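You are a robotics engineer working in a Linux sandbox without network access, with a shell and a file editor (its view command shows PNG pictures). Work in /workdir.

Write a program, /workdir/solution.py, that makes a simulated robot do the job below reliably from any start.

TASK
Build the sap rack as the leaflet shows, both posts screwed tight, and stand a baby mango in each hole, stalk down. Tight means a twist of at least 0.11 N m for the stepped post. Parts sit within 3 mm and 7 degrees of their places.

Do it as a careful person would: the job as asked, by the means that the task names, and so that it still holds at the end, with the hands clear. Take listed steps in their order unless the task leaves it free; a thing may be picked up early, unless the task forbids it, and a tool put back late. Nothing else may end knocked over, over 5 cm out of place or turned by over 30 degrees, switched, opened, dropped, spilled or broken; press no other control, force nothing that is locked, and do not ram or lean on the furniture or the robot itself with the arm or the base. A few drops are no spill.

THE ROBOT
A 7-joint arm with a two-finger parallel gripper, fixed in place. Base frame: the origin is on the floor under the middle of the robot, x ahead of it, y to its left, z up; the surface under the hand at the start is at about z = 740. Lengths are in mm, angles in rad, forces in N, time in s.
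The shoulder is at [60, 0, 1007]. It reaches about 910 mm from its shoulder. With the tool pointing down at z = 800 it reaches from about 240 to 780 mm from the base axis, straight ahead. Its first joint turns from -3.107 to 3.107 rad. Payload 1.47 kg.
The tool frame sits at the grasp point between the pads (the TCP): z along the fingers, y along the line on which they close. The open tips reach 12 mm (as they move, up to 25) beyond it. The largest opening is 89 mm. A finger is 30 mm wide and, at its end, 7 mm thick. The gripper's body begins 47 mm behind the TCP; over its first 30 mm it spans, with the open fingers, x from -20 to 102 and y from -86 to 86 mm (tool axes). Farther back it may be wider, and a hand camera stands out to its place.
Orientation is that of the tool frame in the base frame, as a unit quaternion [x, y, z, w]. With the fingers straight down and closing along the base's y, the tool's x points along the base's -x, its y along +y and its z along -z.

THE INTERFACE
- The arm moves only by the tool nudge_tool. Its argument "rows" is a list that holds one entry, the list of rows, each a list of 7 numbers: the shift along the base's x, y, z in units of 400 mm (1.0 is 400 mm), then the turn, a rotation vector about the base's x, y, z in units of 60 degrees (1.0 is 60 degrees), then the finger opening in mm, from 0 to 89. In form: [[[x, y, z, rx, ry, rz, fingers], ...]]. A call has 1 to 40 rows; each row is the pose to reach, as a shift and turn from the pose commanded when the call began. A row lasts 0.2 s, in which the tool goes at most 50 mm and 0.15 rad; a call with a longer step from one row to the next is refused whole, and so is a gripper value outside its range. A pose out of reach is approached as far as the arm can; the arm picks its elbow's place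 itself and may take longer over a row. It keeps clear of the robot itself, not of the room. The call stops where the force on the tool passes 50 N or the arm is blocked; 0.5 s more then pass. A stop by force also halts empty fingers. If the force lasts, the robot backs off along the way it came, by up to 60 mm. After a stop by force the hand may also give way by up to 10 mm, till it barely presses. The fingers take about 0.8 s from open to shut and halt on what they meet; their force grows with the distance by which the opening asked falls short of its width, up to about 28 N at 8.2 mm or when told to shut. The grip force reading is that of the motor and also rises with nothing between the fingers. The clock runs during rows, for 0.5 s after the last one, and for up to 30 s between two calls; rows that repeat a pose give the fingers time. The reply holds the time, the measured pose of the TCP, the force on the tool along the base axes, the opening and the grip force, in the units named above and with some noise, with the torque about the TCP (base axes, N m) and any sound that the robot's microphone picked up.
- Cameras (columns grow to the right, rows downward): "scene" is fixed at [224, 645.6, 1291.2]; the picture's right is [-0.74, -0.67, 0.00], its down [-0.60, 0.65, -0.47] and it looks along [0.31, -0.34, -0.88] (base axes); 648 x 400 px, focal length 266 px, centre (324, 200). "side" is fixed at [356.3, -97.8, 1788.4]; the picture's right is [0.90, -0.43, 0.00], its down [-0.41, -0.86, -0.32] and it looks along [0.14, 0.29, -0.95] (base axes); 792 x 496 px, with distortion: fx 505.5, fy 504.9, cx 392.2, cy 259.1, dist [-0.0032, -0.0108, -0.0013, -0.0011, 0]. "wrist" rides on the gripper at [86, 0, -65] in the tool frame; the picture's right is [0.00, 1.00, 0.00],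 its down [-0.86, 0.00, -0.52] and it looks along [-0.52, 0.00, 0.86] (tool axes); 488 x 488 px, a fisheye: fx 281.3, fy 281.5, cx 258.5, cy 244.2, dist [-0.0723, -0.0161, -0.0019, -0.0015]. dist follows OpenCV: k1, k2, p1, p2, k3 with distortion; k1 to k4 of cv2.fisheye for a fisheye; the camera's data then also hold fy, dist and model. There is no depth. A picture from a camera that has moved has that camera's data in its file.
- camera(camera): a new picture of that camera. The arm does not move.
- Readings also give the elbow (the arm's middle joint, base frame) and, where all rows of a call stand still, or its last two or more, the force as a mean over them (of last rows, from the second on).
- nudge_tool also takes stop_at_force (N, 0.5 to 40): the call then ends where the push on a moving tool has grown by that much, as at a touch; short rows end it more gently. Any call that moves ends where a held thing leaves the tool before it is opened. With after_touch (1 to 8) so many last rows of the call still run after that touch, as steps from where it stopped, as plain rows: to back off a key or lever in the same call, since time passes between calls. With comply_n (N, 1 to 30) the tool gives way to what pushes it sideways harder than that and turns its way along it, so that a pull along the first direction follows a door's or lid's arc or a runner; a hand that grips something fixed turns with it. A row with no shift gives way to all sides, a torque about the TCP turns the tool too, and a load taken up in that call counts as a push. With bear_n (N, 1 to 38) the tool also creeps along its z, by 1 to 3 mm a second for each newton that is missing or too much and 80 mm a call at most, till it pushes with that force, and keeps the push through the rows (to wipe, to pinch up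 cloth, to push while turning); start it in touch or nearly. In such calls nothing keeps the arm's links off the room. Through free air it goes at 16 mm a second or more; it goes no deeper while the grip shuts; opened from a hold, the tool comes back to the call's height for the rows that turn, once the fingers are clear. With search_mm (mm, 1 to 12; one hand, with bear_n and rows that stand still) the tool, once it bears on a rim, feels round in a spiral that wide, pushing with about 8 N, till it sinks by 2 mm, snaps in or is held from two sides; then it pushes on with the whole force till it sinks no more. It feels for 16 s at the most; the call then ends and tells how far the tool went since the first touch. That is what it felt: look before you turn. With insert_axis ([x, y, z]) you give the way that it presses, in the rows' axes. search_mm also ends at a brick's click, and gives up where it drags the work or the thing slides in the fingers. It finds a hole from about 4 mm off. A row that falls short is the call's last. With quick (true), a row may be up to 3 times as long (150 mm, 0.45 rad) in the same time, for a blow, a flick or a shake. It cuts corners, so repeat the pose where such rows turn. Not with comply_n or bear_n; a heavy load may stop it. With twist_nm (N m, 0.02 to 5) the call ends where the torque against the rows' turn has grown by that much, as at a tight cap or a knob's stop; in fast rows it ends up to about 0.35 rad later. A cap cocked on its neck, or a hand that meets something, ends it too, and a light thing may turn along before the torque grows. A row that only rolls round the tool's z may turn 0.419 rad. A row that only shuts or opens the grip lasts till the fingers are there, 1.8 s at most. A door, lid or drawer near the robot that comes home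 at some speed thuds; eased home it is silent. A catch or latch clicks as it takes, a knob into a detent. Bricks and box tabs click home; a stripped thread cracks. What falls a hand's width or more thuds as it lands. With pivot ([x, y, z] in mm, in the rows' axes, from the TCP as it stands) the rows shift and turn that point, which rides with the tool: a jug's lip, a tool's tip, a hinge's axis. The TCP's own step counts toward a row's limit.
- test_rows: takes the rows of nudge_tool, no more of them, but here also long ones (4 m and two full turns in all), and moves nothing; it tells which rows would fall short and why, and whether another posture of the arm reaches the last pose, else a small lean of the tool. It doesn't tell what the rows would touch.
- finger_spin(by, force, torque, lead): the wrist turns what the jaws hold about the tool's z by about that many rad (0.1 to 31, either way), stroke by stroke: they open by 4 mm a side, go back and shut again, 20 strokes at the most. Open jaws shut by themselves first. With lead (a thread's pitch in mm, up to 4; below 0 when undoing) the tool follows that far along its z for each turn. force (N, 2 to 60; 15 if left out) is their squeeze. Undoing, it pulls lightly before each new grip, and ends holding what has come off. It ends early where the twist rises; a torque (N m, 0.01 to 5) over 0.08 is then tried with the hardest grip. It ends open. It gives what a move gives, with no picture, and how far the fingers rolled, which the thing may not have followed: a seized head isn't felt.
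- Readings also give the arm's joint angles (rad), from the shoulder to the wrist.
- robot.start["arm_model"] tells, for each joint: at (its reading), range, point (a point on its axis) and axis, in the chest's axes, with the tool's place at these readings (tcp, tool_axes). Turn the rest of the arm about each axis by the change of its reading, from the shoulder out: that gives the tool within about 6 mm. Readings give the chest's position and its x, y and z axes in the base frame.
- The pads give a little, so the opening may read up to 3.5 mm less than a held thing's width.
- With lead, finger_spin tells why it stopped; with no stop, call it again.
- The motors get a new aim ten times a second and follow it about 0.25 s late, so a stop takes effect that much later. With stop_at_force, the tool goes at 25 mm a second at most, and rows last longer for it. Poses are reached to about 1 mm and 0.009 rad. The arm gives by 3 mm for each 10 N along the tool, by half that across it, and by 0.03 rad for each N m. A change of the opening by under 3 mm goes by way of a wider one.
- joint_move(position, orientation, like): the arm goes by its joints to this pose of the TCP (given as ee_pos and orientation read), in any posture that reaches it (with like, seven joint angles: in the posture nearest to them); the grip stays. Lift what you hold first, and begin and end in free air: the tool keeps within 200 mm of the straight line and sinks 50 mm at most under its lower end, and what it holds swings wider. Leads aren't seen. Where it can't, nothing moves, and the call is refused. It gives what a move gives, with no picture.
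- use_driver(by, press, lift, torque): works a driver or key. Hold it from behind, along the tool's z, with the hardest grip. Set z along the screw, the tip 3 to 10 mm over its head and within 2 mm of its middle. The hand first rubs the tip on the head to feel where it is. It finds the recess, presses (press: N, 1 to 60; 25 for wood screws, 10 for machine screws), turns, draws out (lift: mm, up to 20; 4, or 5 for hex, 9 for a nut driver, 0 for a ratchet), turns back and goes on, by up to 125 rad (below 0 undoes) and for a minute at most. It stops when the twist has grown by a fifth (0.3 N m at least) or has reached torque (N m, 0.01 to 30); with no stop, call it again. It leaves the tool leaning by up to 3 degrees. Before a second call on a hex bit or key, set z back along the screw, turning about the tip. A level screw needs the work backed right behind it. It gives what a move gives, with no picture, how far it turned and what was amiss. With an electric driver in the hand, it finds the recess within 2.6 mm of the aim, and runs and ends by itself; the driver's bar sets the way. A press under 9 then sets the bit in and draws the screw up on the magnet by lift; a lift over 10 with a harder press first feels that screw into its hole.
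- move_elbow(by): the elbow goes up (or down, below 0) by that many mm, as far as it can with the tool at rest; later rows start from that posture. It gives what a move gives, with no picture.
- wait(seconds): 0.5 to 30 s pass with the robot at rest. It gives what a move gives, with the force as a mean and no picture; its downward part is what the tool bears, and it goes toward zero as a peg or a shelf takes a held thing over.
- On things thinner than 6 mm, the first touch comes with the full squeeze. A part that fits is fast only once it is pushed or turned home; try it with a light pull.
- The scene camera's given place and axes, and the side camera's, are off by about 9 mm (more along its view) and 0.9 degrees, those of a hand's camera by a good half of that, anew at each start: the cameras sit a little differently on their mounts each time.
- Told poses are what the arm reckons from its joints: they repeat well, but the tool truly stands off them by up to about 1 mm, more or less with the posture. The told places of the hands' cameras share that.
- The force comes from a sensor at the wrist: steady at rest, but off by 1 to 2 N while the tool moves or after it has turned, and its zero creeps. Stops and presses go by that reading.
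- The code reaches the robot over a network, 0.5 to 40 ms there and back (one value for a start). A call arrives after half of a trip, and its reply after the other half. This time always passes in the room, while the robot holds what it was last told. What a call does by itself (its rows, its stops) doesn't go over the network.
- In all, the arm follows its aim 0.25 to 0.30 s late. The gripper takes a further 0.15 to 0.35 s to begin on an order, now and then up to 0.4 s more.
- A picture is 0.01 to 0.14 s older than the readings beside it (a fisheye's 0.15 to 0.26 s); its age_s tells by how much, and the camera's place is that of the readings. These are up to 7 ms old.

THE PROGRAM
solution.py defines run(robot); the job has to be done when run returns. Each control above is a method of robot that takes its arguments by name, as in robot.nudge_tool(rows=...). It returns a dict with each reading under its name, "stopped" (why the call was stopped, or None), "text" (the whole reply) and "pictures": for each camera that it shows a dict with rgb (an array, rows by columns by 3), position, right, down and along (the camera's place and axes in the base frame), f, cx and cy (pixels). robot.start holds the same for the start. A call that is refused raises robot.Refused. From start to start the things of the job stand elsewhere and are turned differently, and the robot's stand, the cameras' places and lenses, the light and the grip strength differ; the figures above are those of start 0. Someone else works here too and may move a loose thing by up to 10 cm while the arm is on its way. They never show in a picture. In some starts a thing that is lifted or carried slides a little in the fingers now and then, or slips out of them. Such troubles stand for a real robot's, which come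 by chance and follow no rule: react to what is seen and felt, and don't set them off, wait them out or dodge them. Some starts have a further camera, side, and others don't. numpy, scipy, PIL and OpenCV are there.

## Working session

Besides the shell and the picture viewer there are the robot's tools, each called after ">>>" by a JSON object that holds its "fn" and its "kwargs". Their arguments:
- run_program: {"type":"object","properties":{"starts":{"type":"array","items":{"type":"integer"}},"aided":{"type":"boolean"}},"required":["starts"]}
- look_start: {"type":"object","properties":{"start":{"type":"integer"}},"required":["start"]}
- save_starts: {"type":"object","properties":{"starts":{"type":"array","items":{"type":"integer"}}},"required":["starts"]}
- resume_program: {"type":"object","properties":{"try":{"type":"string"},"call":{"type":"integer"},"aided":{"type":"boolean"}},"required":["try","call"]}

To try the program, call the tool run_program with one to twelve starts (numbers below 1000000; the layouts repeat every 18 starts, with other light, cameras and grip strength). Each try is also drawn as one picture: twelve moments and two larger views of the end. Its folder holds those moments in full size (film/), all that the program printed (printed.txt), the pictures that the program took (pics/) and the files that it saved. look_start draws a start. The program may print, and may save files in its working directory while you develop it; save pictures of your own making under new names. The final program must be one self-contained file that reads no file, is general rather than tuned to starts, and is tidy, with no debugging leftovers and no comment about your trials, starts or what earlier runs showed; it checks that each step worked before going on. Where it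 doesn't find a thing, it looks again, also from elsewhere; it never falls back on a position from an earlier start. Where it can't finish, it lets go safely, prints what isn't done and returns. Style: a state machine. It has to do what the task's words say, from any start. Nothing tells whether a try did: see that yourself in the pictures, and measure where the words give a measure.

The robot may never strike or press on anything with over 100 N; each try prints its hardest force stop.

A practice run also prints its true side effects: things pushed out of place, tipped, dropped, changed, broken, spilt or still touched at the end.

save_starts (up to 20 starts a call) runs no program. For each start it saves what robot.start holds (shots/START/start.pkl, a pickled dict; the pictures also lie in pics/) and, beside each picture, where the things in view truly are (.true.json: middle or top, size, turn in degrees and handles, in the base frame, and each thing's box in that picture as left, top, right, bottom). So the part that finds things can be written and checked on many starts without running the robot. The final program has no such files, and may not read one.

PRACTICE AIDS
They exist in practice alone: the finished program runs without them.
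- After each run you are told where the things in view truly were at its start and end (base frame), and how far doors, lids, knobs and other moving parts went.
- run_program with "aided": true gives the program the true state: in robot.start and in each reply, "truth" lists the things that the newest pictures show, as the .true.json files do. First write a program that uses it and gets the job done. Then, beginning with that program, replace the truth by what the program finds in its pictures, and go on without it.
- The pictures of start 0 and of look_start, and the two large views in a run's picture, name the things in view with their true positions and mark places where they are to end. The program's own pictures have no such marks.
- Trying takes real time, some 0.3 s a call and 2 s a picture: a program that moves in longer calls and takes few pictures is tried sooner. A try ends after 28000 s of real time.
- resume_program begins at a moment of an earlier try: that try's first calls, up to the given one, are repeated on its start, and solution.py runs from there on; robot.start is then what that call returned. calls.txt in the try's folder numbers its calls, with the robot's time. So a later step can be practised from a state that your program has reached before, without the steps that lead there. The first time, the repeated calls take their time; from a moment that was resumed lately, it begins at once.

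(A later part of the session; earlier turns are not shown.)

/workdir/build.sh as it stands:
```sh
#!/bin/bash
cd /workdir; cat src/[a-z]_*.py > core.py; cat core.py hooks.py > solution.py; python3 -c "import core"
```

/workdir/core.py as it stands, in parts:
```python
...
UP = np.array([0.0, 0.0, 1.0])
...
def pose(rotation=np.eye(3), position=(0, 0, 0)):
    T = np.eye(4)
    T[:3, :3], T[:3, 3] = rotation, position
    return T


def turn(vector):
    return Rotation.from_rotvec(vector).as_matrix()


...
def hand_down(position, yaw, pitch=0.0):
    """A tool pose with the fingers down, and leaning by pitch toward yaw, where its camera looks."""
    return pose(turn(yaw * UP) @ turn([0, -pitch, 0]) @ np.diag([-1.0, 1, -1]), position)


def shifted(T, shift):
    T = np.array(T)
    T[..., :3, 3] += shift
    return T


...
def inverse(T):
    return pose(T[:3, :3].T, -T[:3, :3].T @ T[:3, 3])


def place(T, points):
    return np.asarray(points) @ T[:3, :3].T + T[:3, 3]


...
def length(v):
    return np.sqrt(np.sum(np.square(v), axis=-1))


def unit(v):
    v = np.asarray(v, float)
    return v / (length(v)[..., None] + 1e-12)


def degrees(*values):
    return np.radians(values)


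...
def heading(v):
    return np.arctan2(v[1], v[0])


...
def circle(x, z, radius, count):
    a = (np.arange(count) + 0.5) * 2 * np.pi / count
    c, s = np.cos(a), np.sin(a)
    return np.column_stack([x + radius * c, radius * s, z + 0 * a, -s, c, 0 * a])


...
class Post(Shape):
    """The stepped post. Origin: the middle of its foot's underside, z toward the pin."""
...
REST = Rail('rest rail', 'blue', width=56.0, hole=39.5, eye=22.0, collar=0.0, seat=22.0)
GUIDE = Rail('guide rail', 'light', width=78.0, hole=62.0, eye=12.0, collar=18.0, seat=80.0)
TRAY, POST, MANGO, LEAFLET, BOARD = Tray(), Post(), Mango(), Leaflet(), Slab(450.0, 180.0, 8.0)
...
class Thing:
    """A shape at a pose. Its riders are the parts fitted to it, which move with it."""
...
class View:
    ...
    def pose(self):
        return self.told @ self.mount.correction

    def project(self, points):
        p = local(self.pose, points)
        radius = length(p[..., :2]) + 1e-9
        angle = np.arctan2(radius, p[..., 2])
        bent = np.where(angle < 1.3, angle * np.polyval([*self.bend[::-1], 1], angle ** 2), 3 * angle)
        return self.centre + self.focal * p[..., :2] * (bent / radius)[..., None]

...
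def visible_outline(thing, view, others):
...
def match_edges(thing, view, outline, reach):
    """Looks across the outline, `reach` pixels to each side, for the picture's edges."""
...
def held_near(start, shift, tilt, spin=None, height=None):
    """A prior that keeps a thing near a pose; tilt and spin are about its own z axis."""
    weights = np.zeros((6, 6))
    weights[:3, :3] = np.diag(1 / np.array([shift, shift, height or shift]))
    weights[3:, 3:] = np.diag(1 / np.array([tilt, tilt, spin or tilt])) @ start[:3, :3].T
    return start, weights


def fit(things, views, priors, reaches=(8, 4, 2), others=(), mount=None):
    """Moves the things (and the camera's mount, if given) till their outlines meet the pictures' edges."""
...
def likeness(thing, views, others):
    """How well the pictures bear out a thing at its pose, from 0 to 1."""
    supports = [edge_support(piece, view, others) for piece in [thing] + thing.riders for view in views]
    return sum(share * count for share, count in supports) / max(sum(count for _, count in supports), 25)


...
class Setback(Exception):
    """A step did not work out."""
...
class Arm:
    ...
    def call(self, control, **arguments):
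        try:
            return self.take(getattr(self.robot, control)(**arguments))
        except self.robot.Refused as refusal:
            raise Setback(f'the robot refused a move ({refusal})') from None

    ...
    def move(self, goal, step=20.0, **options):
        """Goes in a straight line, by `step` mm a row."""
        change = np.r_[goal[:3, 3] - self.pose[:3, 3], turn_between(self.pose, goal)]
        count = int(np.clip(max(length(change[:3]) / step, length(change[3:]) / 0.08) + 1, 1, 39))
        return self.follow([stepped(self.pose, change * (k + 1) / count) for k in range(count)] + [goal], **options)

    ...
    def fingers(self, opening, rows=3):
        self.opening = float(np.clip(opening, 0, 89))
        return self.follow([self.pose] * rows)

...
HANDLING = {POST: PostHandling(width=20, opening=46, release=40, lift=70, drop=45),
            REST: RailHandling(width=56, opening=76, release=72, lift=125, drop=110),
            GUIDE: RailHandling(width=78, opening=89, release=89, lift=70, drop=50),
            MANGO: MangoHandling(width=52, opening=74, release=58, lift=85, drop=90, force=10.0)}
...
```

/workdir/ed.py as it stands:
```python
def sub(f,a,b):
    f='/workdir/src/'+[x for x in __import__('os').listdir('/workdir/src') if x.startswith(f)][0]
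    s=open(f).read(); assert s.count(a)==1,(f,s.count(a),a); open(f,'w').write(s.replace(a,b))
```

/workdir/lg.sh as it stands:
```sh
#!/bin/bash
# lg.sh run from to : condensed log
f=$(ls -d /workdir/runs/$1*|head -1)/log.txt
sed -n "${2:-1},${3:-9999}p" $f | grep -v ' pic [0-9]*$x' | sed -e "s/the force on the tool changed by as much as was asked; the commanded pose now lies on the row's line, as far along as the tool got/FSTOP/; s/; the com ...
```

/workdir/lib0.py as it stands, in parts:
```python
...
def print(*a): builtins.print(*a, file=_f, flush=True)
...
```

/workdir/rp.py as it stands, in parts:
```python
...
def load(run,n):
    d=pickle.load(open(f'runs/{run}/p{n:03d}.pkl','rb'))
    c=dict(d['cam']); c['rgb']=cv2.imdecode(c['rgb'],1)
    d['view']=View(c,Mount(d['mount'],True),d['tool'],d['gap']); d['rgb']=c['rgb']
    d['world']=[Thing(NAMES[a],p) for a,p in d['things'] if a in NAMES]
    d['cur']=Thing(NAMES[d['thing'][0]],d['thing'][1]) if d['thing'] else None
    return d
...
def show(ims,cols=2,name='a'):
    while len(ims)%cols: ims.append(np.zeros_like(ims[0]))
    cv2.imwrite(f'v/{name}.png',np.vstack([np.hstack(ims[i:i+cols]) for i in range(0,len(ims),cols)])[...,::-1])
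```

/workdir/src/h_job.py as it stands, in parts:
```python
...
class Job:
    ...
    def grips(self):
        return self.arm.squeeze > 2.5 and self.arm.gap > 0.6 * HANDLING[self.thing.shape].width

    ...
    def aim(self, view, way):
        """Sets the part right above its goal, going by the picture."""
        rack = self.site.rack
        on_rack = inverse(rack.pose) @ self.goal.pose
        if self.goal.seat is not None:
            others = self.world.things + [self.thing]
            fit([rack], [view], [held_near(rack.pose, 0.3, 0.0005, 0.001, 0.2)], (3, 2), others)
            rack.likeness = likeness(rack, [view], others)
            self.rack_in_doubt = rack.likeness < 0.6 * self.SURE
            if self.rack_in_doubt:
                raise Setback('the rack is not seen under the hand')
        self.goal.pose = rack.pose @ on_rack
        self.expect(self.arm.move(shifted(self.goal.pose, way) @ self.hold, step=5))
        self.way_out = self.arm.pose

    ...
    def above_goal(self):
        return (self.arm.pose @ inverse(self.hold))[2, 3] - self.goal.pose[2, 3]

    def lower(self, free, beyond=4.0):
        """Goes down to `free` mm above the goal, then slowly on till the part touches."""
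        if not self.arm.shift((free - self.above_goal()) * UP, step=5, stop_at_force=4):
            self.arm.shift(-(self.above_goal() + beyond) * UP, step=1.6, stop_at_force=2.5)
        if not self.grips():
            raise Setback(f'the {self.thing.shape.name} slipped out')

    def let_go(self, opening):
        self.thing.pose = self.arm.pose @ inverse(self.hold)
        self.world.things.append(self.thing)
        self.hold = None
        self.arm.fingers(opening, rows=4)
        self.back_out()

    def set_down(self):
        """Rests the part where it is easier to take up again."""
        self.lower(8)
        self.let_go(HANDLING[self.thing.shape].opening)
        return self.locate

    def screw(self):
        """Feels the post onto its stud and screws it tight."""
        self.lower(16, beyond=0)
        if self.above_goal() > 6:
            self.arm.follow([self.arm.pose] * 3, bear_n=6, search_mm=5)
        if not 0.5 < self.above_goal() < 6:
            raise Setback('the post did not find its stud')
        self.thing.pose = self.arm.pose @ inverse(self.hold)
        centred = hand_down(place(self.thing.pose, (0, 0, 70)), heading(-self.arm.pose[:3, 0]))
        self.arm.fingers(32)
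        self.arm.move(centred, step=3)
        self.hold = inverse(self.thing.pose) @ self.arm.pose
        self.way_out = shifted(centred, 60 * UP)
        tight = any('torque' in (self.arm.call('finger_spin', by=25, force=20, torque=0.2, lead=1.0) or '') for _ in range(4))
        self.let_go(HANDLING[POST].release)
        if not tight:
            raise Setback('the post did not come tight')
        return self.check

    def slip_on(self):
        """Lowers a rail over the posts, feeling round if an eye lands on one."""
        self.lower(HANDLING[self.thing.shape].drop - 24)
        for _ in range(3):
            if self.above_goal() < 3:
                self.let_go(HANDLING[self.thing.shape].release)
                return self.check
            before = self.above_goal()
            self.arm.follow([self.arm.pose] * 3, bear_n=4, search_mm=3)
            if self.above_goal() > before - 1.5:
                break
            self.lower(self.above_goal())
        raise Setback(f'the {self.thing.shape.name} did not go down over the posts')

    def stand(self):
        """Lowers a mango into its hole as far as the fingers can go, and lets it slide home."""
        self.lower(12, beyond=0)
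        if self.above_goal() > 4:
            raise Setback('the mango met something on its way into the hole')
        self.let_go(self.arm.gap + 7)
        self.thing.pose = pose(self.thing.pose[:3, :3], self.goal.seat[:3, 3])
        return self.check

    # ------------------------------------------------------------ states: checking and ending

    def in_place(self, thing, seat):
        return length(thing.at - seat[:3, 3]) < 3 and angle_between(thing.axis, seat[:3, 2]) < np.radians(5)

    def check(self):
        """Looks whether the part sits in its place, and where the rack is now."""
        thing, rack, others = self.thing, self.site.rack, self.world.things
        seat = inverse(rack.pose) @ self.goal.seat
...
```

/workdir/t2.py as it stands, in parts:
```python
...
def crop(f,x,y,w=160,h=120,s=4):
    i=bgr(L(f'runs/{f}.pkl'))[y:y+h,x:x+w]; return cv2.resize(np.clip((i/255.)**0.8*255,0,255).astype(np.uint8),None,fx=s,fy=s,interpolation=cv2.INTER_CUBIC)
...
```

View /workdir/runs/015_start0/film.png

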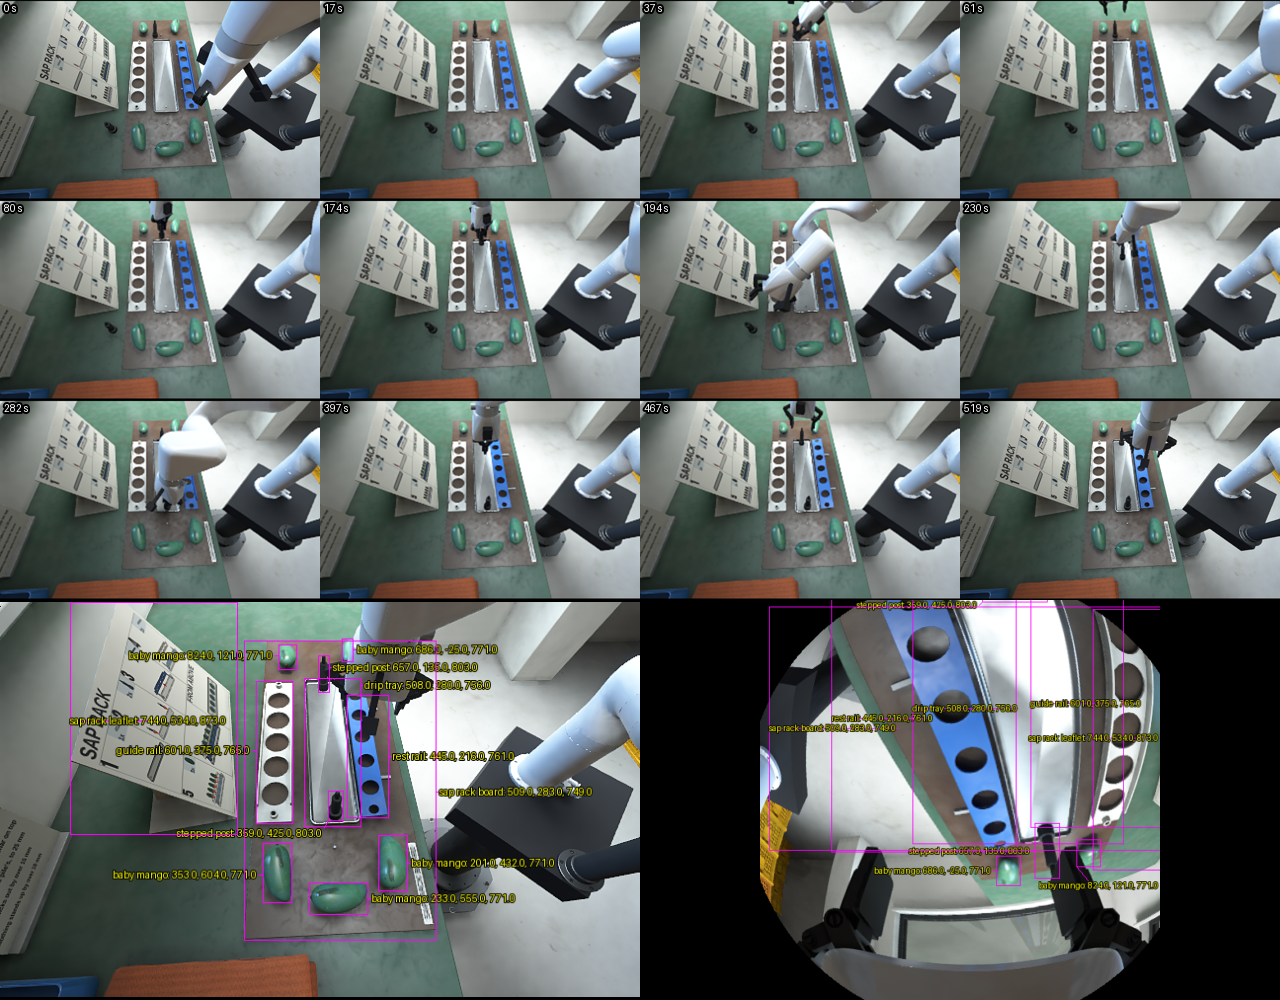

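```bash
cd /workdir && sed -n '126,136p;162,165p' runs/015_start0/calls.txt | cut -c1-400; cat > /tmp/a.py <<'EOF'
import sys; sys.path.insert(0,'/workdir')
from rp import *
np.set_printoptions(precision=3)
d=load('015_start0',30); print(d['tool']); print(d['hold']); print(d['cur'].pose)
EOF
python3 /tmp/a.py; grep -n "def \|cmd" lib0.py | head -50
```

```text
126 258.3 s wait
127 258.3 s camera
128 260.1 s nudge_tool
129 262.0 s nudge_tool
130 263.8 s nudge_tool
131 281.6 s nudge_tool
132 283.5 s nudge_tool
133 284.5 s nudge_tool
134 356.1 s finger_spin
135 357.9 s nudge_tool
136 359.8 s nudge_tool
162 394.8 s wait
163 394.8 s camera
164 397.0 s joint_move
165 398.2 s nudge_tool
[[ -0.001   1.     -0.004 364.1  ]
 [  1.      0.001  -0.007 430.5  ]
 [ -0.007  -0.004  -1.    868.   ]
 [  0.      0.      0.      1.   ]]
[[-0.261  0.965 -0.002 -0.485]
 [ 0.965  0.261 -0.007  1.139]
 [-0.006 -0.003 -1.    70.269]
 [ 0.     0.     0.     1.   ]]
[[  0.705   0.709  -0.008 574.823]
 [ -0.709   0.705  -0.012 217.495]
 [ -0.003   0.014   1.    821.421]
 [  0.      0.      0.      1.   ]]
4:def down(yaw, pitch=0.0):
9:    def __init__(s, robot):
13:    def sync(s):
15:    def log(s, tag):
18:    def go(s, p=None, R=None, g=None, step=40, rstep=0.13, hold=0, **kw):
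31:    def pic(s, name, cam='wrist'):
40:def fk(q):
46:def ik(p, R, q0=None):
62:def jm(s, p, R, q=None):
68:def call(s, name, **kw):
72:def show(r, name):
77:def print(*a): builtins.print(*a, file=_f, flush=True)
78:def brief(r):
80:def call(s, name, **kw):
84:def log(s, tag):
```

```bash
cd /workdir && cat > solution.py <<'EOF'
import numpy as np
def run(robot):
    def p(n,r): print(n, r['time'], r['ee_pos'], r['orientation'], r['contact_force'], r['wrist_torque'], r['finger_gap'], r['stopped'])
    p('s',robot.start)
    r=robot.nudge_tool(rows=[[[0,0,0,0,0,0,0]]*3],bear_n=6,search_mm=5); p('search',r); print(r['text'][:900])
    p('open',robot.nudge_tool(rows=[[[0,0,0,0,0,0,32]]*3]))
    p('zero',robot.nudge_tool(rows=[[[0,0,0,0,0,0,32]]*3]))
    p('tiny',robot.nudge_tool(rows=[[[0.5/400,0,0,0,0,0,32]]*2]))
    p('wait',robot.wait(seconds=1))
    p('tiny',robot.nudge_tool(rows=[[[0.5/400,0,0,0,0,0,32]]*2]))
    p('tiny',robot.nudge_tool(rows=[[[-0.5/400,0,0,0,0,0,32]]*2]))
    p('tiny',robot.nudge_tool(rows=[[[-0.5/400,0,0,0,0,0,32]]*2]))
    p('rot',robot.nudge_tool(rows=[[[0,0,0,0.02,0,0,32]]*2]))
    p('wait',robot.wait(seconds=1))
EOF
```

```text
(no output)
```

>>> {"fn": "resume_program", "kwargs": {"try": "runs/015_start0", "call": 130}}

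```text
start 0: the program ran to its end; ended at 292 s after 10 calls; force stops 0; side effects: rack post0 is still touched; picture: runs/016_start0/film.png
truly, at the start (base frame, mm): rest rail middle [428.0, 202.0, 765.0], turned -45.0 degrees; guide rail middle [601.0, 375.0, 765.0], turned -45.0 degrees; baby mango middle [353.0, 604.0, 771.0], turned -37.0 degrees; baby mango middle [233.0, 555.0, 771.0], turned 50.0 degrees; baby mango middle [201.0, 432.0, 771.0], turned 127.0 degrees; baby mango middle [824.0, 121.0, 771.0], turned 140.0 degrees; baby mango middle [686.0, -25.0, 771.0], turned -57.0 degrees; stepped post middle [460.0, 656.0, 791.0], turned 76.0 degrees; stepped post middle [734.0, 109.0, 799.0], turned -45.0 degrees; drip tray middle [509.0, 283.0, 756.0], turned -45.0 degrees; sap rack board middle [509.0, 283.0, 749.0], turned -45.0 degrees
truly, at the end (base frame, mm): rest rail middle [428.0, 202.0, 765.0], turned -45.0 degrees; guide rail middle [601.0, 375.0, 765.0], turned -45.0 degrees; baby mango middle [353.0, 604.0, 771.0], turned -37.0 degrees; baby mango middle [233.0, 555.0, 771.0], turned 50.0 degrees; baby mango middle [201.0, 432.0, 771.0], turned 127.0 degrees; baby mango middle [824.0, 121.0, 771.0], turned 140.0 degrees; baby mango middle [686.0, -25.0, 771.0], turned -57.0 degrees; stepped post middle [359.0, 426.0, 806.0], turned 49.0 degrees; stepped post middle [657.0, 135.0, 803.0], turned -31.0 degrees; drip tray middle [508.0, 280.0, 756.0], turned -44.0 degrees; sap rack board middle [509.0, 283.0, 749.0], turned -45.0 degrees; sap rack leaflet middle [744.0, 534.0, 873.0], turned -36.0 degrees
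s 263.8 [360.8, 431.5, 832.3] [0.706, 0.708, -0.004, 0.001] [0.0, -0.3, 0.0] [0.04, 0.01, 0.0] 20.9 stopped in row 6: the force on the tool changed by as much as was asked; the commanded pose now lies on the row's line, as far along as the tool got
search 281.6 [359.3, 425.6, 824.7] [0.708, 0.707, -0.003, 0.0] [-7.3, 1.6, 5.6] [0.01, -0.08, -0.03] 20.9 None
time: 281.6
ee_pos: [359.3, 425.6, 824.7]
orientation: [0.708, 0.707, -0.003, 0.0]
contact_force: [-7.3, 1.6, 5.6]
mean force: [0.14, -0.98, 5.24]
wrist_torque: [0.01, -0.08, -0.03]
finger_gap: 20.9
gripper_force: 27.8
joint angles: [0.853, 0.358, 0.11, 2.012, -0.052, 0.778, -0.576]
elbow: [155.0, 117.9, 1263.0]
joints allow a turn about the tool's z of: [4.363, -3.142]
the tool went since the first touch: [-2.4, -4.8, -0.2]
chest position: [-0.1, 0.1, 1007.1]
chest axes: [[1.0, 0.0, 0.0002], [0.0, 1.0, 0.0], [-0.0002, 0.0, 1.0]]
open 283.5 [359.2, 425.6, 824.7] [0.708, 0.707, -0.003, 0.0] [0.3, -0.1, -0.1] [0.02, 0.06, 0.0] 31.6 None
zero 284.7 [359.2, 425.6, 824.7] [0.708, 0.707, -0.003, 0.0] [0.1, 0.0, 0.1] [0.0, 0.02, 0.0] 31.6 None
tiny 285.6 [364.7, 421.7, 821.4] [0.708, 0.707, -0.003, 0.0] [-0.3, 0.0, 0.1] [0.02, 0.0, 0.0] 31.6 None
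wait 287.1 [364.7, 421.6, 821.4] [0.708, 0.707, -0.003, 0.0] [-0.2, -0.2, 0.0] [0.02, -0.01, 0.0] 31.6 None
tiny 288.1 [364.7, 421.7, 821.4] [0.708, 0.707, -0.003, 0.0] [-0.1, -0.3, 0.0] [0.04, 0.01, 0.0] 31.6 None
tiny 289.0 [364.7, 421.7, 821.4] [0.708, 0.707, -0.003, 0.0] [-0.1, -0.1, 0.1] [0.01, 0.0, 0.0] 31.6 None
tiny 289.9 [364.7, 421.7, 821.4] [0.708, 0.707, -0.003, 0.0] [-0.2, -0.2, 0.0] [0.03, -0.01, 0.0] 31.6 None
rot 290.9 [364.6, 421.4, 821.4] [0.708, 0.707, 0.002, -0.004] [-0.1, -0.1, -0.2] [0.01, 0.01, 0.0] 31.6 None
wait 292.4 [364.7, 421.5, 821.5] [0.708, 0.707, 0.002, -0.004] [-0.3, -0.2, -0.2] [0.03, -0.01, 0.0] 31.6 None
```

```bash
cd /workdir
cat > /tmp/e.py <<'EOF'
import sys; sys.path.insert(0,'/workdir')
from ed import sub
s=open('/workdir/src/h_job.py').read()
a=s.index("    def lower(self, free"); b=s.index("    def let_go(")
s=s[:a]+'''    def move_part(self, height, step, aside=(0, 0, 0), **options):
        """Brings the part to `height` above its goal."""
        stopped = self.arm.move(shifted(self.goal.pose, height * UP + aside) @ self.hold, step, **options)
        if not self.grips():
            raise Setback(f'the {self.thing.shape.name} slipped out')
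        return stopped

    def lower(self, free, end, force):
        """Goes down to `free` mm above the goal, then slowly on to `end` or till the part touches."""
        for height, step in ((free + 10, 5), (free, 5), (end, 1.6)):
            if self.move_part(height, step, stop_at_force=force if height == end else 4):
                break

    def feel_in(self, home, force):
        """Presses the part down, and while it stays over `home` mm high, tries again a little aside."""
        for radius, bearing in [(0, 0)] + list(itertools.product((1.8, 3.6), degrees(0, 180, 60, 240, 120, 300))):
            aside = radius * turn(bearing * UP) @ self.site.rack.pose[:3, 1]
            if self.above_goal() > home and radius:
                self.move_part(self.above_goal() + 5, 2, aside)
            if self.above_goal() > home:
                self.move_part(-4, 1.6, aside, stop_at_force=force)
        if self.above_goal() > home:
            raise Setback(f'the {self.thing.shape.name} does not go down to its place')

'''+s[b:]
a=s.index("    def set_down(self)"); b=s.index("    # ------------------------------------------------------------ states: checking")
s=s[:a]+'''    def set_down(self):
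        """Rests the part where it is easier to take up again."""
        self.lower(8, -4, 2.5)
        self.let_go(HANDLING[self.thing.shape].opening)
        return self.locate

    def screw(self):
        """Feels the post onto its stud and screws it tight."""
        self.lower(14, 0, 2.5)
        self.feel_in(5.5, 6)
        if self.above_goal() < 0.5:
            raise Setback('the post did not meet its stud')
        self.thing.pose = self.arm.pose @ inverse(self.hold)
        centred = hand_down(place(self.thing.pose, (0, 0, 70)), heading(-self.arm.pose[:3, 0]))
        self.arm.fingers(32)
        self.arm.move(centred, step=3)
        self.hold = inverse(self.thing.pose) @ self.arm.pose
        self.way_out = shifted(centred, 60 * UP)
        tight = any('torque' in (self.arm.call('finger_spin', by=25, force=20, torque=0.2, lead=1.0) or '') for _ in range(4))
        self.let_go(HANDLING[POST].release)
        if not tight:
            raise Setback('the post did not come tight')
        return self.check

    def slip_on(self):
        """Lowers a rail over the posts."""
        self.lower(Post.HEIGHT + 3 - self.thing.shape.seat, -4, 2.5)
        self.feel_in(2.5, 5)
        self.let_go(HANDLING[self.thing.shape].release)
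        return self.check

    def stand(self):
        """Lowers a mango into its hole as far as the fingers can go, and lets it slide home."""
        self.lower(25, 0, 2.5)
        if self.above_goal() > 4:
            raise Setback('the mango met something on its way into the hole')
        self.let_go(self.arm.gap + 7)
        self.thing.pose = pose(self.thing.pose[:3, :3], self.goal.seat[:3, 3])
        return self.check

'''+s[b:]
open('/workdir/src/h_job.py','w').write(s)
sub('h', """            fit([rack], [view], [held_near(rack.pose, 0.3, 0.0005, 0.001, 0.2)], (3, 2), others)
            rack.likeness = likeness(rack, [view], others)
            self.rack_in_doubt = rack.likeness < 0.6 * self.SURE
""", """            fit([rack], [view], [held_near(rack.pose, 0.3, 0.0005, 0.001, 0.2)], (3, 2), others)
            rack.likeness = likeness(rack, [view], others)
            self.rack_in_doubt = rack.likeness < 0.6 * self.SURE
""")
sub('h', """        if self.goal.seat is not None:
            others""", """        if self.goal.seat is not None and self.thing.shape not in (REST, GUIDE):     # a rail hides the rack
            others""")
EOF
python3 /tmp/e.py && ./build.sh
```

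```text
(no output)
```

>>> {"fn": "run_program", "kwargs": {"starts": [1,2], "aided": true}}

```text
start 1: the program ran to its end; ended at 638 s after 328 calls; force stops 0; side effects: rack mango0 is still touched; picture: runs/017_start1/film.png
truly, at the start (base frame, mm): rest rail middle [428.0, 131.0, 765.0], turned -45.0 degrees; guide rail middle [601.0, 304.0, 765.0], turned -45.0 degrees; baby mango middle [353.0, 534.0, 771.0], turned -37.0 degrees; baby mango middle [233.0, 484.0, 771.0], turned 50.0 degrees; baby mango middle [201.0, 361.0, 771.0], turned 127.0 degrees; baby mango middle [824.0, 50.0, 771.0], turned 140.0 degrees; baby mango middle [686.0, -96.0, 771.0], turned -57.0 degrees; stepped post middle [322.0, 150.0, 799.0], turned -154.0 degrees; stepped post middle [576.0, -95.0, 799.0], turned -177.0 degrees; drip tray middle [509.0, 212.0, 756.0], turned -45.0 degrees; sap rack board middle [509.0, 212.0, 749.0], turned -45.0 degrees
truly, at the end (base frame, mm): rest rail middle [510.0, 212.0, 783.0], turned -45.0 degrees; guide rail middle [508.0, 212.0, 841.0], turned -45.0 degrees; baby mango middle [398.0, 314.0, 947.0], turned -130.0 degrees; baby mango middle [448.0, 264.0, 820.0], turned 32.0 degrees; baby mango middle [560.0, 152.0, 820.0], turned 40.0 degrees; baby mango middle [824.0, 50.0, 771.0], turned 140.0 degrees; baby mango middle [686.0, -96.0, 771.0], turned -57.0 degrees; stepped post middle [361.0, 359.0, 803.0], turned -142.0 degrees; stepped post middle [656.0, 65.0, 803.0], turned -172.0 degrees; drip tray middle [509.0, 212.0, 756.0], turned -45.0 degrees; sap rack board middle [509.0, 212.0, 749.0], turned -45.0 degrees; sap rack leaflet middle [768.0, 388.0, 873.0], turned -41.0 degrees
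Setback: the baby mango does not sit right.
Setback: the robot refused a move (it found no way there; nothing moved).
Setback: the robot refused a move (it found no way there; nothing moved).
Setback: the baby mango does not sit right.
Setback: the mango met something on its way into the hole.
Setback: the robot refused a move (it found no way there; nothing moved).
Not done. Still to be put in place: baby mango, baby mango, baby mango, baby mango, baby mango

start 2: the program ran to its end; ended at 772 s after 414 calls; force stops 0; side effects: none; picture: runs/017_start2/film.png
truly, at the start (base frame, mm): rest rail middle [463.0, 166.0, 765.0], turned -45.0 degrees; guide rail middle [636.0, 340.0, 765.0], turned -45.0 degrees; baby mango middle [388.0, 569.0, 771.0], turned -37.0 degrees; baby mango middle [269.0, 519.0, 771.0], turned 50.0 degrees; baby mango middle [237.0, 396.0, 771.0], turned 127.0 degrees; baby mango middle [860.0, 85.0, 771.0], turned 140.0 degrees; baby mango middle [722.0, -60.0, 771.0], turned -57.0 degrees; stepped post middle [166.0, 460.0, 799.0], turned 59.0 degrees; stepped post middle [824.0, -97.0, 799.0], turned 139.0 degrees; drip tray middle [544.0, 248.0, 756.0], turned -45.0 degrees; sap rack board middle [544.0, 248.0, 749.0], turned -45.0 degrees
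truly, at the end (base frame, mm): rest rail middle [543.0, 246.0, 783.0], turned -45.0 degrees; guide rail middle [542.0, 246.0, 841.0], turned -45.0 degrees; baby mango middle [390.0, 568.0, 771.0], turned -37.0 degrees; baby mango middle [269.0, 520.0, 771.0], turned 51.0 degrees; baby mango middle [540.0, 239.0, 820.0], turned 43.0 degrees; baby mango middle [860.0, 85.0, 771.0], turned 140.0 degrees; baby mango middle [654.0, 135.0, 821.0], turned 148.0 degrees; stepped post middle [395.0, 393.0, 803.0], turned 23.0 degrees; stepped post middle [690.0, 99.0, 803.0], turned 158.0 degrees; drip tray middle [543.0, 246.0, 756.0], turned -45.0 degrees; sap rack board middle [544.0, 248.0, 749.0], turned -45.0 degrees; sap rack leaflet middle [738.0, 521.0, 873.0], turned -45.0 degrees
solution.py:1751: RuntimeWarning: invalid value encountered in arccos
  if name == 'locate' and self.plan: note(f'   plan cost {self.plan.cost:.1f} slant {np.degrees(np.arccos(-self.plan.hold[2, 2])):.0f} roll {np.degrees(np.arcsin(self.plan.pick.tool[2, 1])):.0f} cam {self.plan.hold[2, 0] < 0} pull {self.plan.pull}')
Setback: the baby mango does not sit right.
Setback: the robot refused a move (it found no way there; nothing moved).
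Setback: the robot refused a move (it found no way there; nothing moved).
Setback: the robot refused a move (it found no way there; nothing moved).
Setback: the mango met something on its way into the hole.
Setback: the mango met something on its way into the hole.
Not done. Still to be put in place: baby mango, baby mango, baby mango, baby mango, baby mango
```

```bash
cd /workdir; n=$(grep -n 'mango' runs/017_start1/log.txt | sed -n 6p | cut -d: -f1); grep -n '>check\|>rack' runs/017_start[12]/log.txt | cut -c1-190 | sed 's/runs.017_//; s/log.txt//'; ./lg.sh 017_start1 $((n-6)) $((n+70)) | grep -v ' pic '
```

```text
start1/:90:   >check d post [361.  359.3 802.9] y-88.0 e90.0 lk1.00 | err [ 0.   0.3 -0.1] true y-142 t0
start1/:91:   >rack p tray [508.6 212.4 755.7] y-44.9 e-0.0 lk0.98 | err [-0.4  0.4 -0.3] true y-45 t0 local [-208.3   -0.2    4.1] [ 0. -0.]
start1/:138:   >check d post [656.1  65.6 802.6] y120.9 e90.0 lk1.00 | err [ 0.1  0.6 -0.4] true y-172 t0
start1/:139:   >rack p tray [509.1 212.3 755.6] y-44.9 e0.0 lk0.97 | err [ 0.1  0.3 -0.4] true y-45 t0 local [207.7  -0.1   4. ] [-0.  0.]
start1/:182:   >check t rail [509.5 212.5 782.4] y-44.9 e-0.0 lk0.95 | err [-0.5  0.5 -0.6] true y-45 t0
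start1/:183:   >rack p tray [509.5 212.5 755.4] y-44.9 e-0.0 lk0.95 | err [ 0.5  0.5 -0.6] true y-45 t0 local [ 0.  0. 26.] [ 0. -0.]
start1/:227:   >check e rail [509.6 212.4 840.2] y-44.9 e-0.1 lk0.93 | err [ 0.6  0.4 -0.8] true y-45 t0
start1/:228:   >rack p tray [509.5 212.4 755.2] y-44.9 e-0.1 lk0.91 | err [ 0.5  0.4 -0.8] true y-45 t0 local [ 0. -0. 84.] [ 0.1 -0. ]
start1/:281:   >check  mango [560.7 152.  819.7] y37.5 e-77.6 lk0.90 | err [ 0.7  0.  -0.3] true y40 t102
start1/:282:   >rack p tray [509.4 212.3 755.6] y-44.9 e-0.0 lk0.94 | err [ 0.4  0.3 -0.4] true y-45 t0 local [78.8 -6.5 72.2] [-9.7 -7.5]
start1/:352:   >check  mango [448.6 264.9 820.2] y29.1 e-77.7 lk0.86 | err [0.6 0.9 0.2] true y31 t77
start1/:353:   >rack p tray [509.1 212.5 755.6] y-44.7 e0.0 lk0.88 | err [ 0.1  0.5 -0.4] true y-45 t0 local [-79.8  -5.4  72.7] [-10.6  -5.9]
start2/:97:   >check d post [394.8 393.7 801.8] y-100.0 e90.0 lk0.96 | err [-1.2  0.7 -1.2] true y23 t0
start2/:98:   >rack p tray [542.9 247.4 754.7] y-44.7 e-0.0 lk0.97 | err [-0.1  0.4 -1.3] true y-45 t0 local [-208.1   -0.1    4.1] [-0. -0.]
start2/:182:   >check d post [689.8  99.4 801.7] y-44.6 e90.0 lk1.00 | err [-0.2  0.4 -1.3] true y158 t0
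start2/:183:   >rack p tray [542.5 246.5 754.8] y-45.1 e-0.0 lk0.89 | err [-0.5  0.5 -1.2] true y-45 t0 local [208.1   0.4   4. ] [ 0. -0.]
start2/:230:   >check t rail [542.3 247.  781.8] y-45.1 e-0.0 lk0.95 | err [ 0.3  0.  -1.2] true y-45 t0
start2/:231:   >rack p tray [542.3 247.  754.8] y-45.1 e-0.0 lk0.93 | err [-0.7  1.  -1.2] true y-45 t0 local [-0.  0. 26.] [ 0. -0.]
start2/:276:   >check e rail [542.5 246.9 839.9] y-45.0 e-0.0 lk0.91 | err [ 0.5 -0.1 -1.1] true y-45 t0
start2/:277:   >rack p tray [542.4 247.  754.9] y-45.0 e-0.0 lk0.85 | err [-0.6  1.  -1.1] true y-45 t0 local [-0. -0. 84.] [ 0. -0.]
start2/:329:   >check  mango [542.  245.4 824.6] y152.1 e-89.0 lk0.23 | err [2.  5.4 4.6] true y45 t103
start2/:330:   >rack p tray [542.3 246.7 755. ] y-45.0 e-0.0 lk0.95 | err [-0.7  0.7 -1. ] true y-45 t0 local [ 0.6 -1.1 77.6] [ 0.9 -0.5]
start2/:523:   >check  mango [653.2 134.4 819.5] y162.3 e-84.7 lk0.70 | err [-0.8 -0.6 -1.5] true y148 t87
start2/:524:   >rack p tray [542.1 246.2 754.9] y-44.9 e-0.0 lk0.86 | err [-0.9  0.2 -1.1] true y-45 t0 local [157.5  -0.6  72.7] [ 5.1 -1.6]
== locate after #185
 #186 nudge_ t428 [608.2 118.6 911.3] F[ 0.4 -0.2 0.2] g88.8/0.1 
 #187 joint_ t431 [225.1 360.8 892.2] F[ 0.8 0.6 -0.2] g88.8/0.1 dq0.10 J[ 0.9 -0. 0.1 2.3 0.3 1.1 0.8] 
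 #190 joint_ t435 [201.2 384.3 892.6] F[ 1.7 -0.5 1.4] g88.8/0.1 dq0.07 J[ 1.2 0.1 0.1 2.1 -0.1 1.2 -0.3] 
 >locate mango [201.3 361.2 770.2] y127.0 e6.1 lk0.94 | err [ 0.3 0.2 -0.8] true y127 t6
 plan cost 4.7 slant 66 roll -0 cam False pull None
== grasp after #192
 #193 nudge_ t439 [201.3 384.2 892.6] F[ 1.6 -0.5 1.7] g73.9/0.1 
 #194 joint_ t441 [207.4 353.7 863.7] F[ 1. -0.1 0.7] g73.9/0.0 dq0.01 J[ 1. -0.2 -0.1 2.6 0.8 0.7 1.2] 
 #197 nudge_ t444 [207.5 353. 824.8] F[-0.1 0.1 0. ] g73.9/0.1 sf5 
 #200 nudge_ t450 [207.7 353.9 778.1] F[-0.1 0.1 0. ] g73.9/0.0 sf5 
 #201 nudge_ t451 [207.7 353.9 778.1] F[-0.1 0.2 -0. ] g56.7/0.0 
 #202 nudge_ t453 [207.6 353.9 778.1] F[-0.4 0. 0. ] g54.0/0.3 
 #203 nudge_ t454 [207.7 353.9 778.2] F[-0.2 0. 0.2] g52.5/2.9 
 #204 nudge_ t456 [207.7 353.9 778.3] F[-0. 0.1 0.2] g50.4/8.9 
 #205 nudge_ t457 [207.5 353.4 792.2] F[-0.2 -0.1 -1.7] g50.4/8.7 sf4.5 
 #206 nudge_ t459 [206.9 353.8 862.3] F[-0.2 0.2 -1.6] g50.4/8.6 
 >grasp mango [201.6 361.1 770.1] y127.0 e6.3 lk0.94 | err [ 0.6 0.1 -84.9] true y127 t6
== carry after #206
 >see_in_hand mango [196.2 366.5 852.2] y126.7 e11.1 lk0.69 | err [-4.8 5.5 -2.8] true y127 t6
 inhand [-9.3 0.8 16.9] [-0.3 -5. 0.3]
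 #209 joint_ t463 [332.4 330.5 960.9] F[-1.6 -1.2 -2.4] g50.4/8.5 dq0.03 J[ 0.7 -0.5 0.2 2.8 0.1 0.2 1. ] 
 #210 joint_ t465 [455.1 260.7 959.9] F[-3.1 -1.9 -3.2] g50.4/8.4 dq0.06 J[ 0.2 -0.1 0.1 2.8 -0.8 -0.6 0.7] 
 #211 joint_ t466 [557.4 146.6 958.3] F[-3.4 -2.9 -2.2] g50.4/8.9 dq0.01 J[-0.4 0.5 0.2 2.2 -1.5 -1.1 0.5] 
 >see_in_hand mango [564. 156.2 943. ] y24.4 e-87.6 lk0.79 | err [ 2. 2.2 -7. ] true y47 t95
 inhand [-10.9 0.1 15.6] [-0.1 -2.9 0.1]
 #214 joint_ t469 [559.4 149. 958.6] F[-3.3 -2.8 -2.7] g50.4/8.5 dq0.01 J[-0.3 0.4 0.1 2.2 -1.5 -1. 0.5] 
 >see_in_hand mango [565.5 157.7 943.1] y-17.8 e-88.5 lk0.81 | err [ 1.5 1.7 -6.9] true y39 t93
 inhand [-10.7 0.2 15.3] [ 0.1 -2.7 0.2]
 #217 nudge_ t471 [558.5 148.8 959.5] F[-3.2 -2.6 -2.4] g50.4/8.7 
 goal [565. 157.2 853.4] p tray [509.4 211.8 755.1] y-44.9 e-0.1 lk0.87 | err [ 0.4 -0.2 -0.9] true y-45 t0
== stand after #217
 #218 nudge_ t474 [559. 148.9 903.7] F[-0.2 -0.2 -1.6] g50.4/9.1 sf4 
 #219 nudge_ t475 [559.4 148.6 893.9] F[ 0.7 0. -1.5] g50.4/8.5 sf4 
 #220 nudge_ t479 [558.2 148.2 869.4] F[-0.3 -0.4 -1.5] g50.4/8.7 sf2.5 
 #221 nudge_ t481 [558.2 148.2 869.5] F[-0.1 -0.2 -0.5] g57.1/0.0 
 #222 nudge_ t484 [558.6 149.4 959.4] F[-0.2 0.1 -0.1] g57.1/0.2 
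== check after #222
 #223 nudge_ t485 [558.6 149.4 959.4] F[-0.1 0.1 0.1] g88.8/0.0 
 #224 joint_ t487 [702.2 82.5 945.6] F[ 1.4 2.2 -1. ] g88.8/0.1 dq0.01 J[-0. 0.3 0.1 2.1 -0.7 0. 0.4] 
 #225 joint_ t489 [549.5 158.7 944.2] F[ 2.2 3.2 -0.6] g88.8/0.0 dq0.02 J[ 0.3 0.2 0. 1.9 -0. 1.1 0.3] 
 #228 joint_ t493 [563.9 135.1 942.3] F[2.9 1.8 1.6] g88.8/0.0 dq0.08 J[ 0.2 0.2 -0.1 1.9 0.4 1. 1.5] 
 >check mango [560.7 152. 819.7] y37.5 e-77.6 lk0.90 | err [ 0.7 0. -0.3] true y40 t102
 >rack p tray [509.4 212.3 755.6] y-44.9 e-0.0 lk0.94 | err [ 0.4 0.3 -0.4] true y-45 t0 local [78.8 -6.5 72.2] [-9.7 -7.5]
PRINT Setback: the baby mango does not sit right.
== recover after #230
== choose after #230
== locate after #230
 #231 nudge_ t500 [563.8 135.4 942.3] F[2.7 1.8 1.7] g88.8/0.0 
 #232 joint_ t502 [244.2 463.7 891.8] F[2.6 2.5 0.6] g88.8/0.1 dq0.07 J[1. 0.1 0.1 2.2 0.4 0.7 1.9] 
 #235 joint_ t506 [253.7 495.3 891.9] F[2.9 3.5 0.3] g88.8/0.1 dq0.01 J[1.1 0.5 0. 1.6 0.2 1.3 0.6] 
 >locate mango [233.7 484.3 770.5] y49.8 e6.0 lk0.97 | err [ 0.7 0.3 -0.5] true y50 t6
 plan cost 6.3 slant 50 roll -0 cam True pull None
== grasp after #237
 #238 nudge_ t510 [253.5 495.2 891.9] F[ 3. 3.4 -0.1] g73.9/0.0 
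 #239 joint_ t512 [172.6 589. 854.1] F[1. 2. 0.] g73.9/0.0 dq0.02 J[1.3 0.4 0.1 2. 0.6 0.4 0. ] 
 #240 joint_ t514 [226.2 475.4 863. ] F[ 0.6 0.9 -0.2] g73.9/0.0 dq0.00 J[ 1.5 0.3 0.1 2.5 1.1 -0.6 -0.5] 
 #243 nudge_ t517 [226.1 475. 824.3] F[0. 0.2 0.2] g73.9/0.1 sf5 
 #246 nudge_ t522 [226.4 475.3 777.7] F[ 0.3 -0.1 -0.1] g73.9/0.0 sf5 
 #247 nudge_ t524 [226.5 475.2 777.7] F[ 0.2 -0. -0.2] g56.7/0.0 
 #248 nudge_ t525 [226.3 475.3 777.7] F[ 0. 0.1 -0.2] g54.0/0.5 
 #249 nudge_ t526 [226.3 475.3 777.8] F[ 0. 0.1 -0. ] g52.5/2.8 
 #250 nudge_ t528 [226.3 475.3 777.9] F[-0. -0.1 -0.1] g50.4/8.0 
 #251 nudge_ t530 [226.2 474.8 791.5] F[ 0.1 -0.1 -1.5] g50.4/8.7 sf4.5 
```

View /workdir/runs/017_start1/film.png

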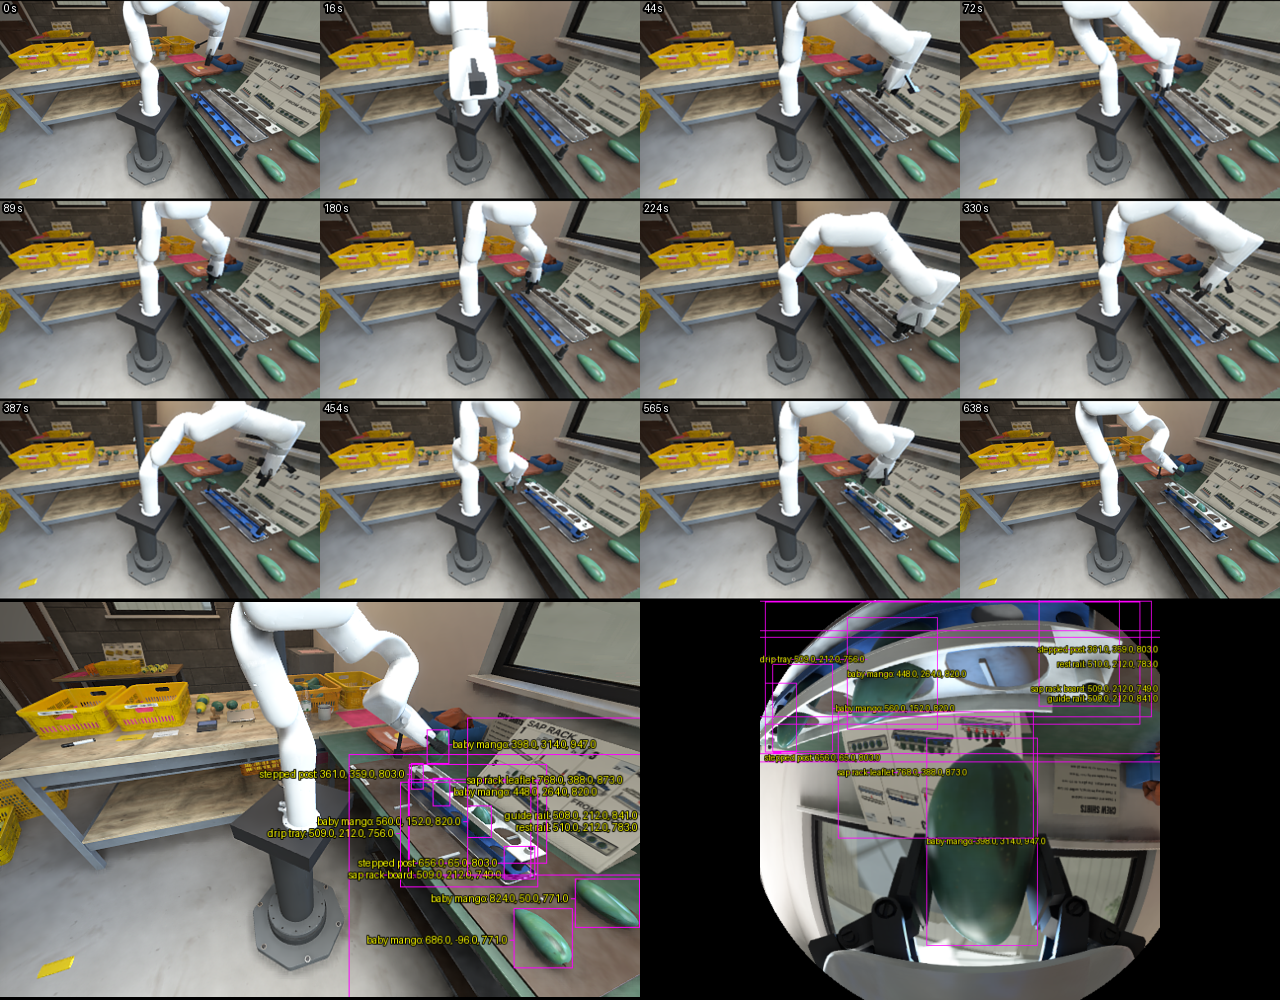

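```bash
cd /workdir && cat >> rp.py <<'EOF'
def truth_of(d,name,near):
    T=[t for t in d['truth'] if t['name']==name]
    return min(T,key=lambda t:length(np.array(t['centre'])-near))
def edges(d,t,z=2,reach=7,others=(),crop=None):
    im=cv2.resize(np.clip(255*(d['rgb']/255.)**0.7*(0.7+0.3*d['view'].open[...,None]),0,255).astype(np.uint8),None,fx=z,fy=z,interpolation=cv2.INTER_CUBIC); v=d['view']
    o=visible_outline(t,v,others)
    if len(o[0])>3:
        m=match_edges(t,v,o,reach); uv=v.project(m.points); n=unit(v.project(m.points+0.1*o[1]@t.pose[:3,:3].T)-uv)
        for u,k,off,s in zip(uv,n,m.offset,m.strength):
            f=lambda p:tuple(int(x) for x in np.round((p+.5)*z-.5))
            cv2.circle(im,f(u),1,(255,0,0),-1)
            if s>0.06: cv2.circle(im,f(u+k*off),1,(0,255,255),-1)
    if crop is not None:
        c=((v.project(crop[0])+.5)*z).astype(int); r=crop[1]
        im=cv2.copyMakeBorder(im,r,r,r,r,cv2.BORDER_CONSTANT); c=np.clip(c,0,488*z); im=im[c[1]:c[1]+2*r,c[0]:c[0]+2*r]
    return im
def inhand_pics(run):
    import glob
    out=[]
    for f in sorted(glob.glob(f'runs/{run}/p*.pkl')):
        d=pickle.load(open(f,'rb'))
        if d['hold'] is not None: out.append((int(f[-7:-4]),d['thing'][0]))
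    return out
EOF
cat > /tmp/a.py <<'EOF'
import sys; sys.path.insert(0,'/workdir')
from rp import *
ims=[]
for run in ('017_start1','017_start2'):
    L=[n for n,s in inhand_pics(run) if s=='baby mango']; print(L)
    hold=None; last=-9
    for n in L[:5]:
        d=load(run,n)
        if n-last>1: hold=d['hold']
        last=n
        t=Thing(MANGO,d['tool']@inverse(hold)); tr=truth_of(d,'baby mango',t.at); print(n,t.at-tr['centre'])
        ims.append(edges(d,t,z=2,crop=(t.at,190)))
show(ims[:2]+ims[3:5]+ims[5:7]+ims[8:10],4)
EOF
python3 /tmp/a.py
```

```text
[47, 48, 49, 56, 57, 58, 59, 60, 67, 68, 69, 70, 71]
47 [-0.2  0.  -1. ]
48 [1.5 1.  0.7]
49 [1.1 0.9 0.6]
56 [-0.4  0.2 -1.3]
57 [-0.3  1.5  0.1]
[55, 56, 57, 64, 65, 66, 71, 72, 73, 74, 75, 76, 77, 82, 83]
55 [ 1.6  0.3 -1.4]
56 [1.  0.9 0.2]
57 [ 0.7  1.3 -0.2]
64 [ 0.1  0.1 -0.2]
65 [ 0.1  0.1 -0.3]
```

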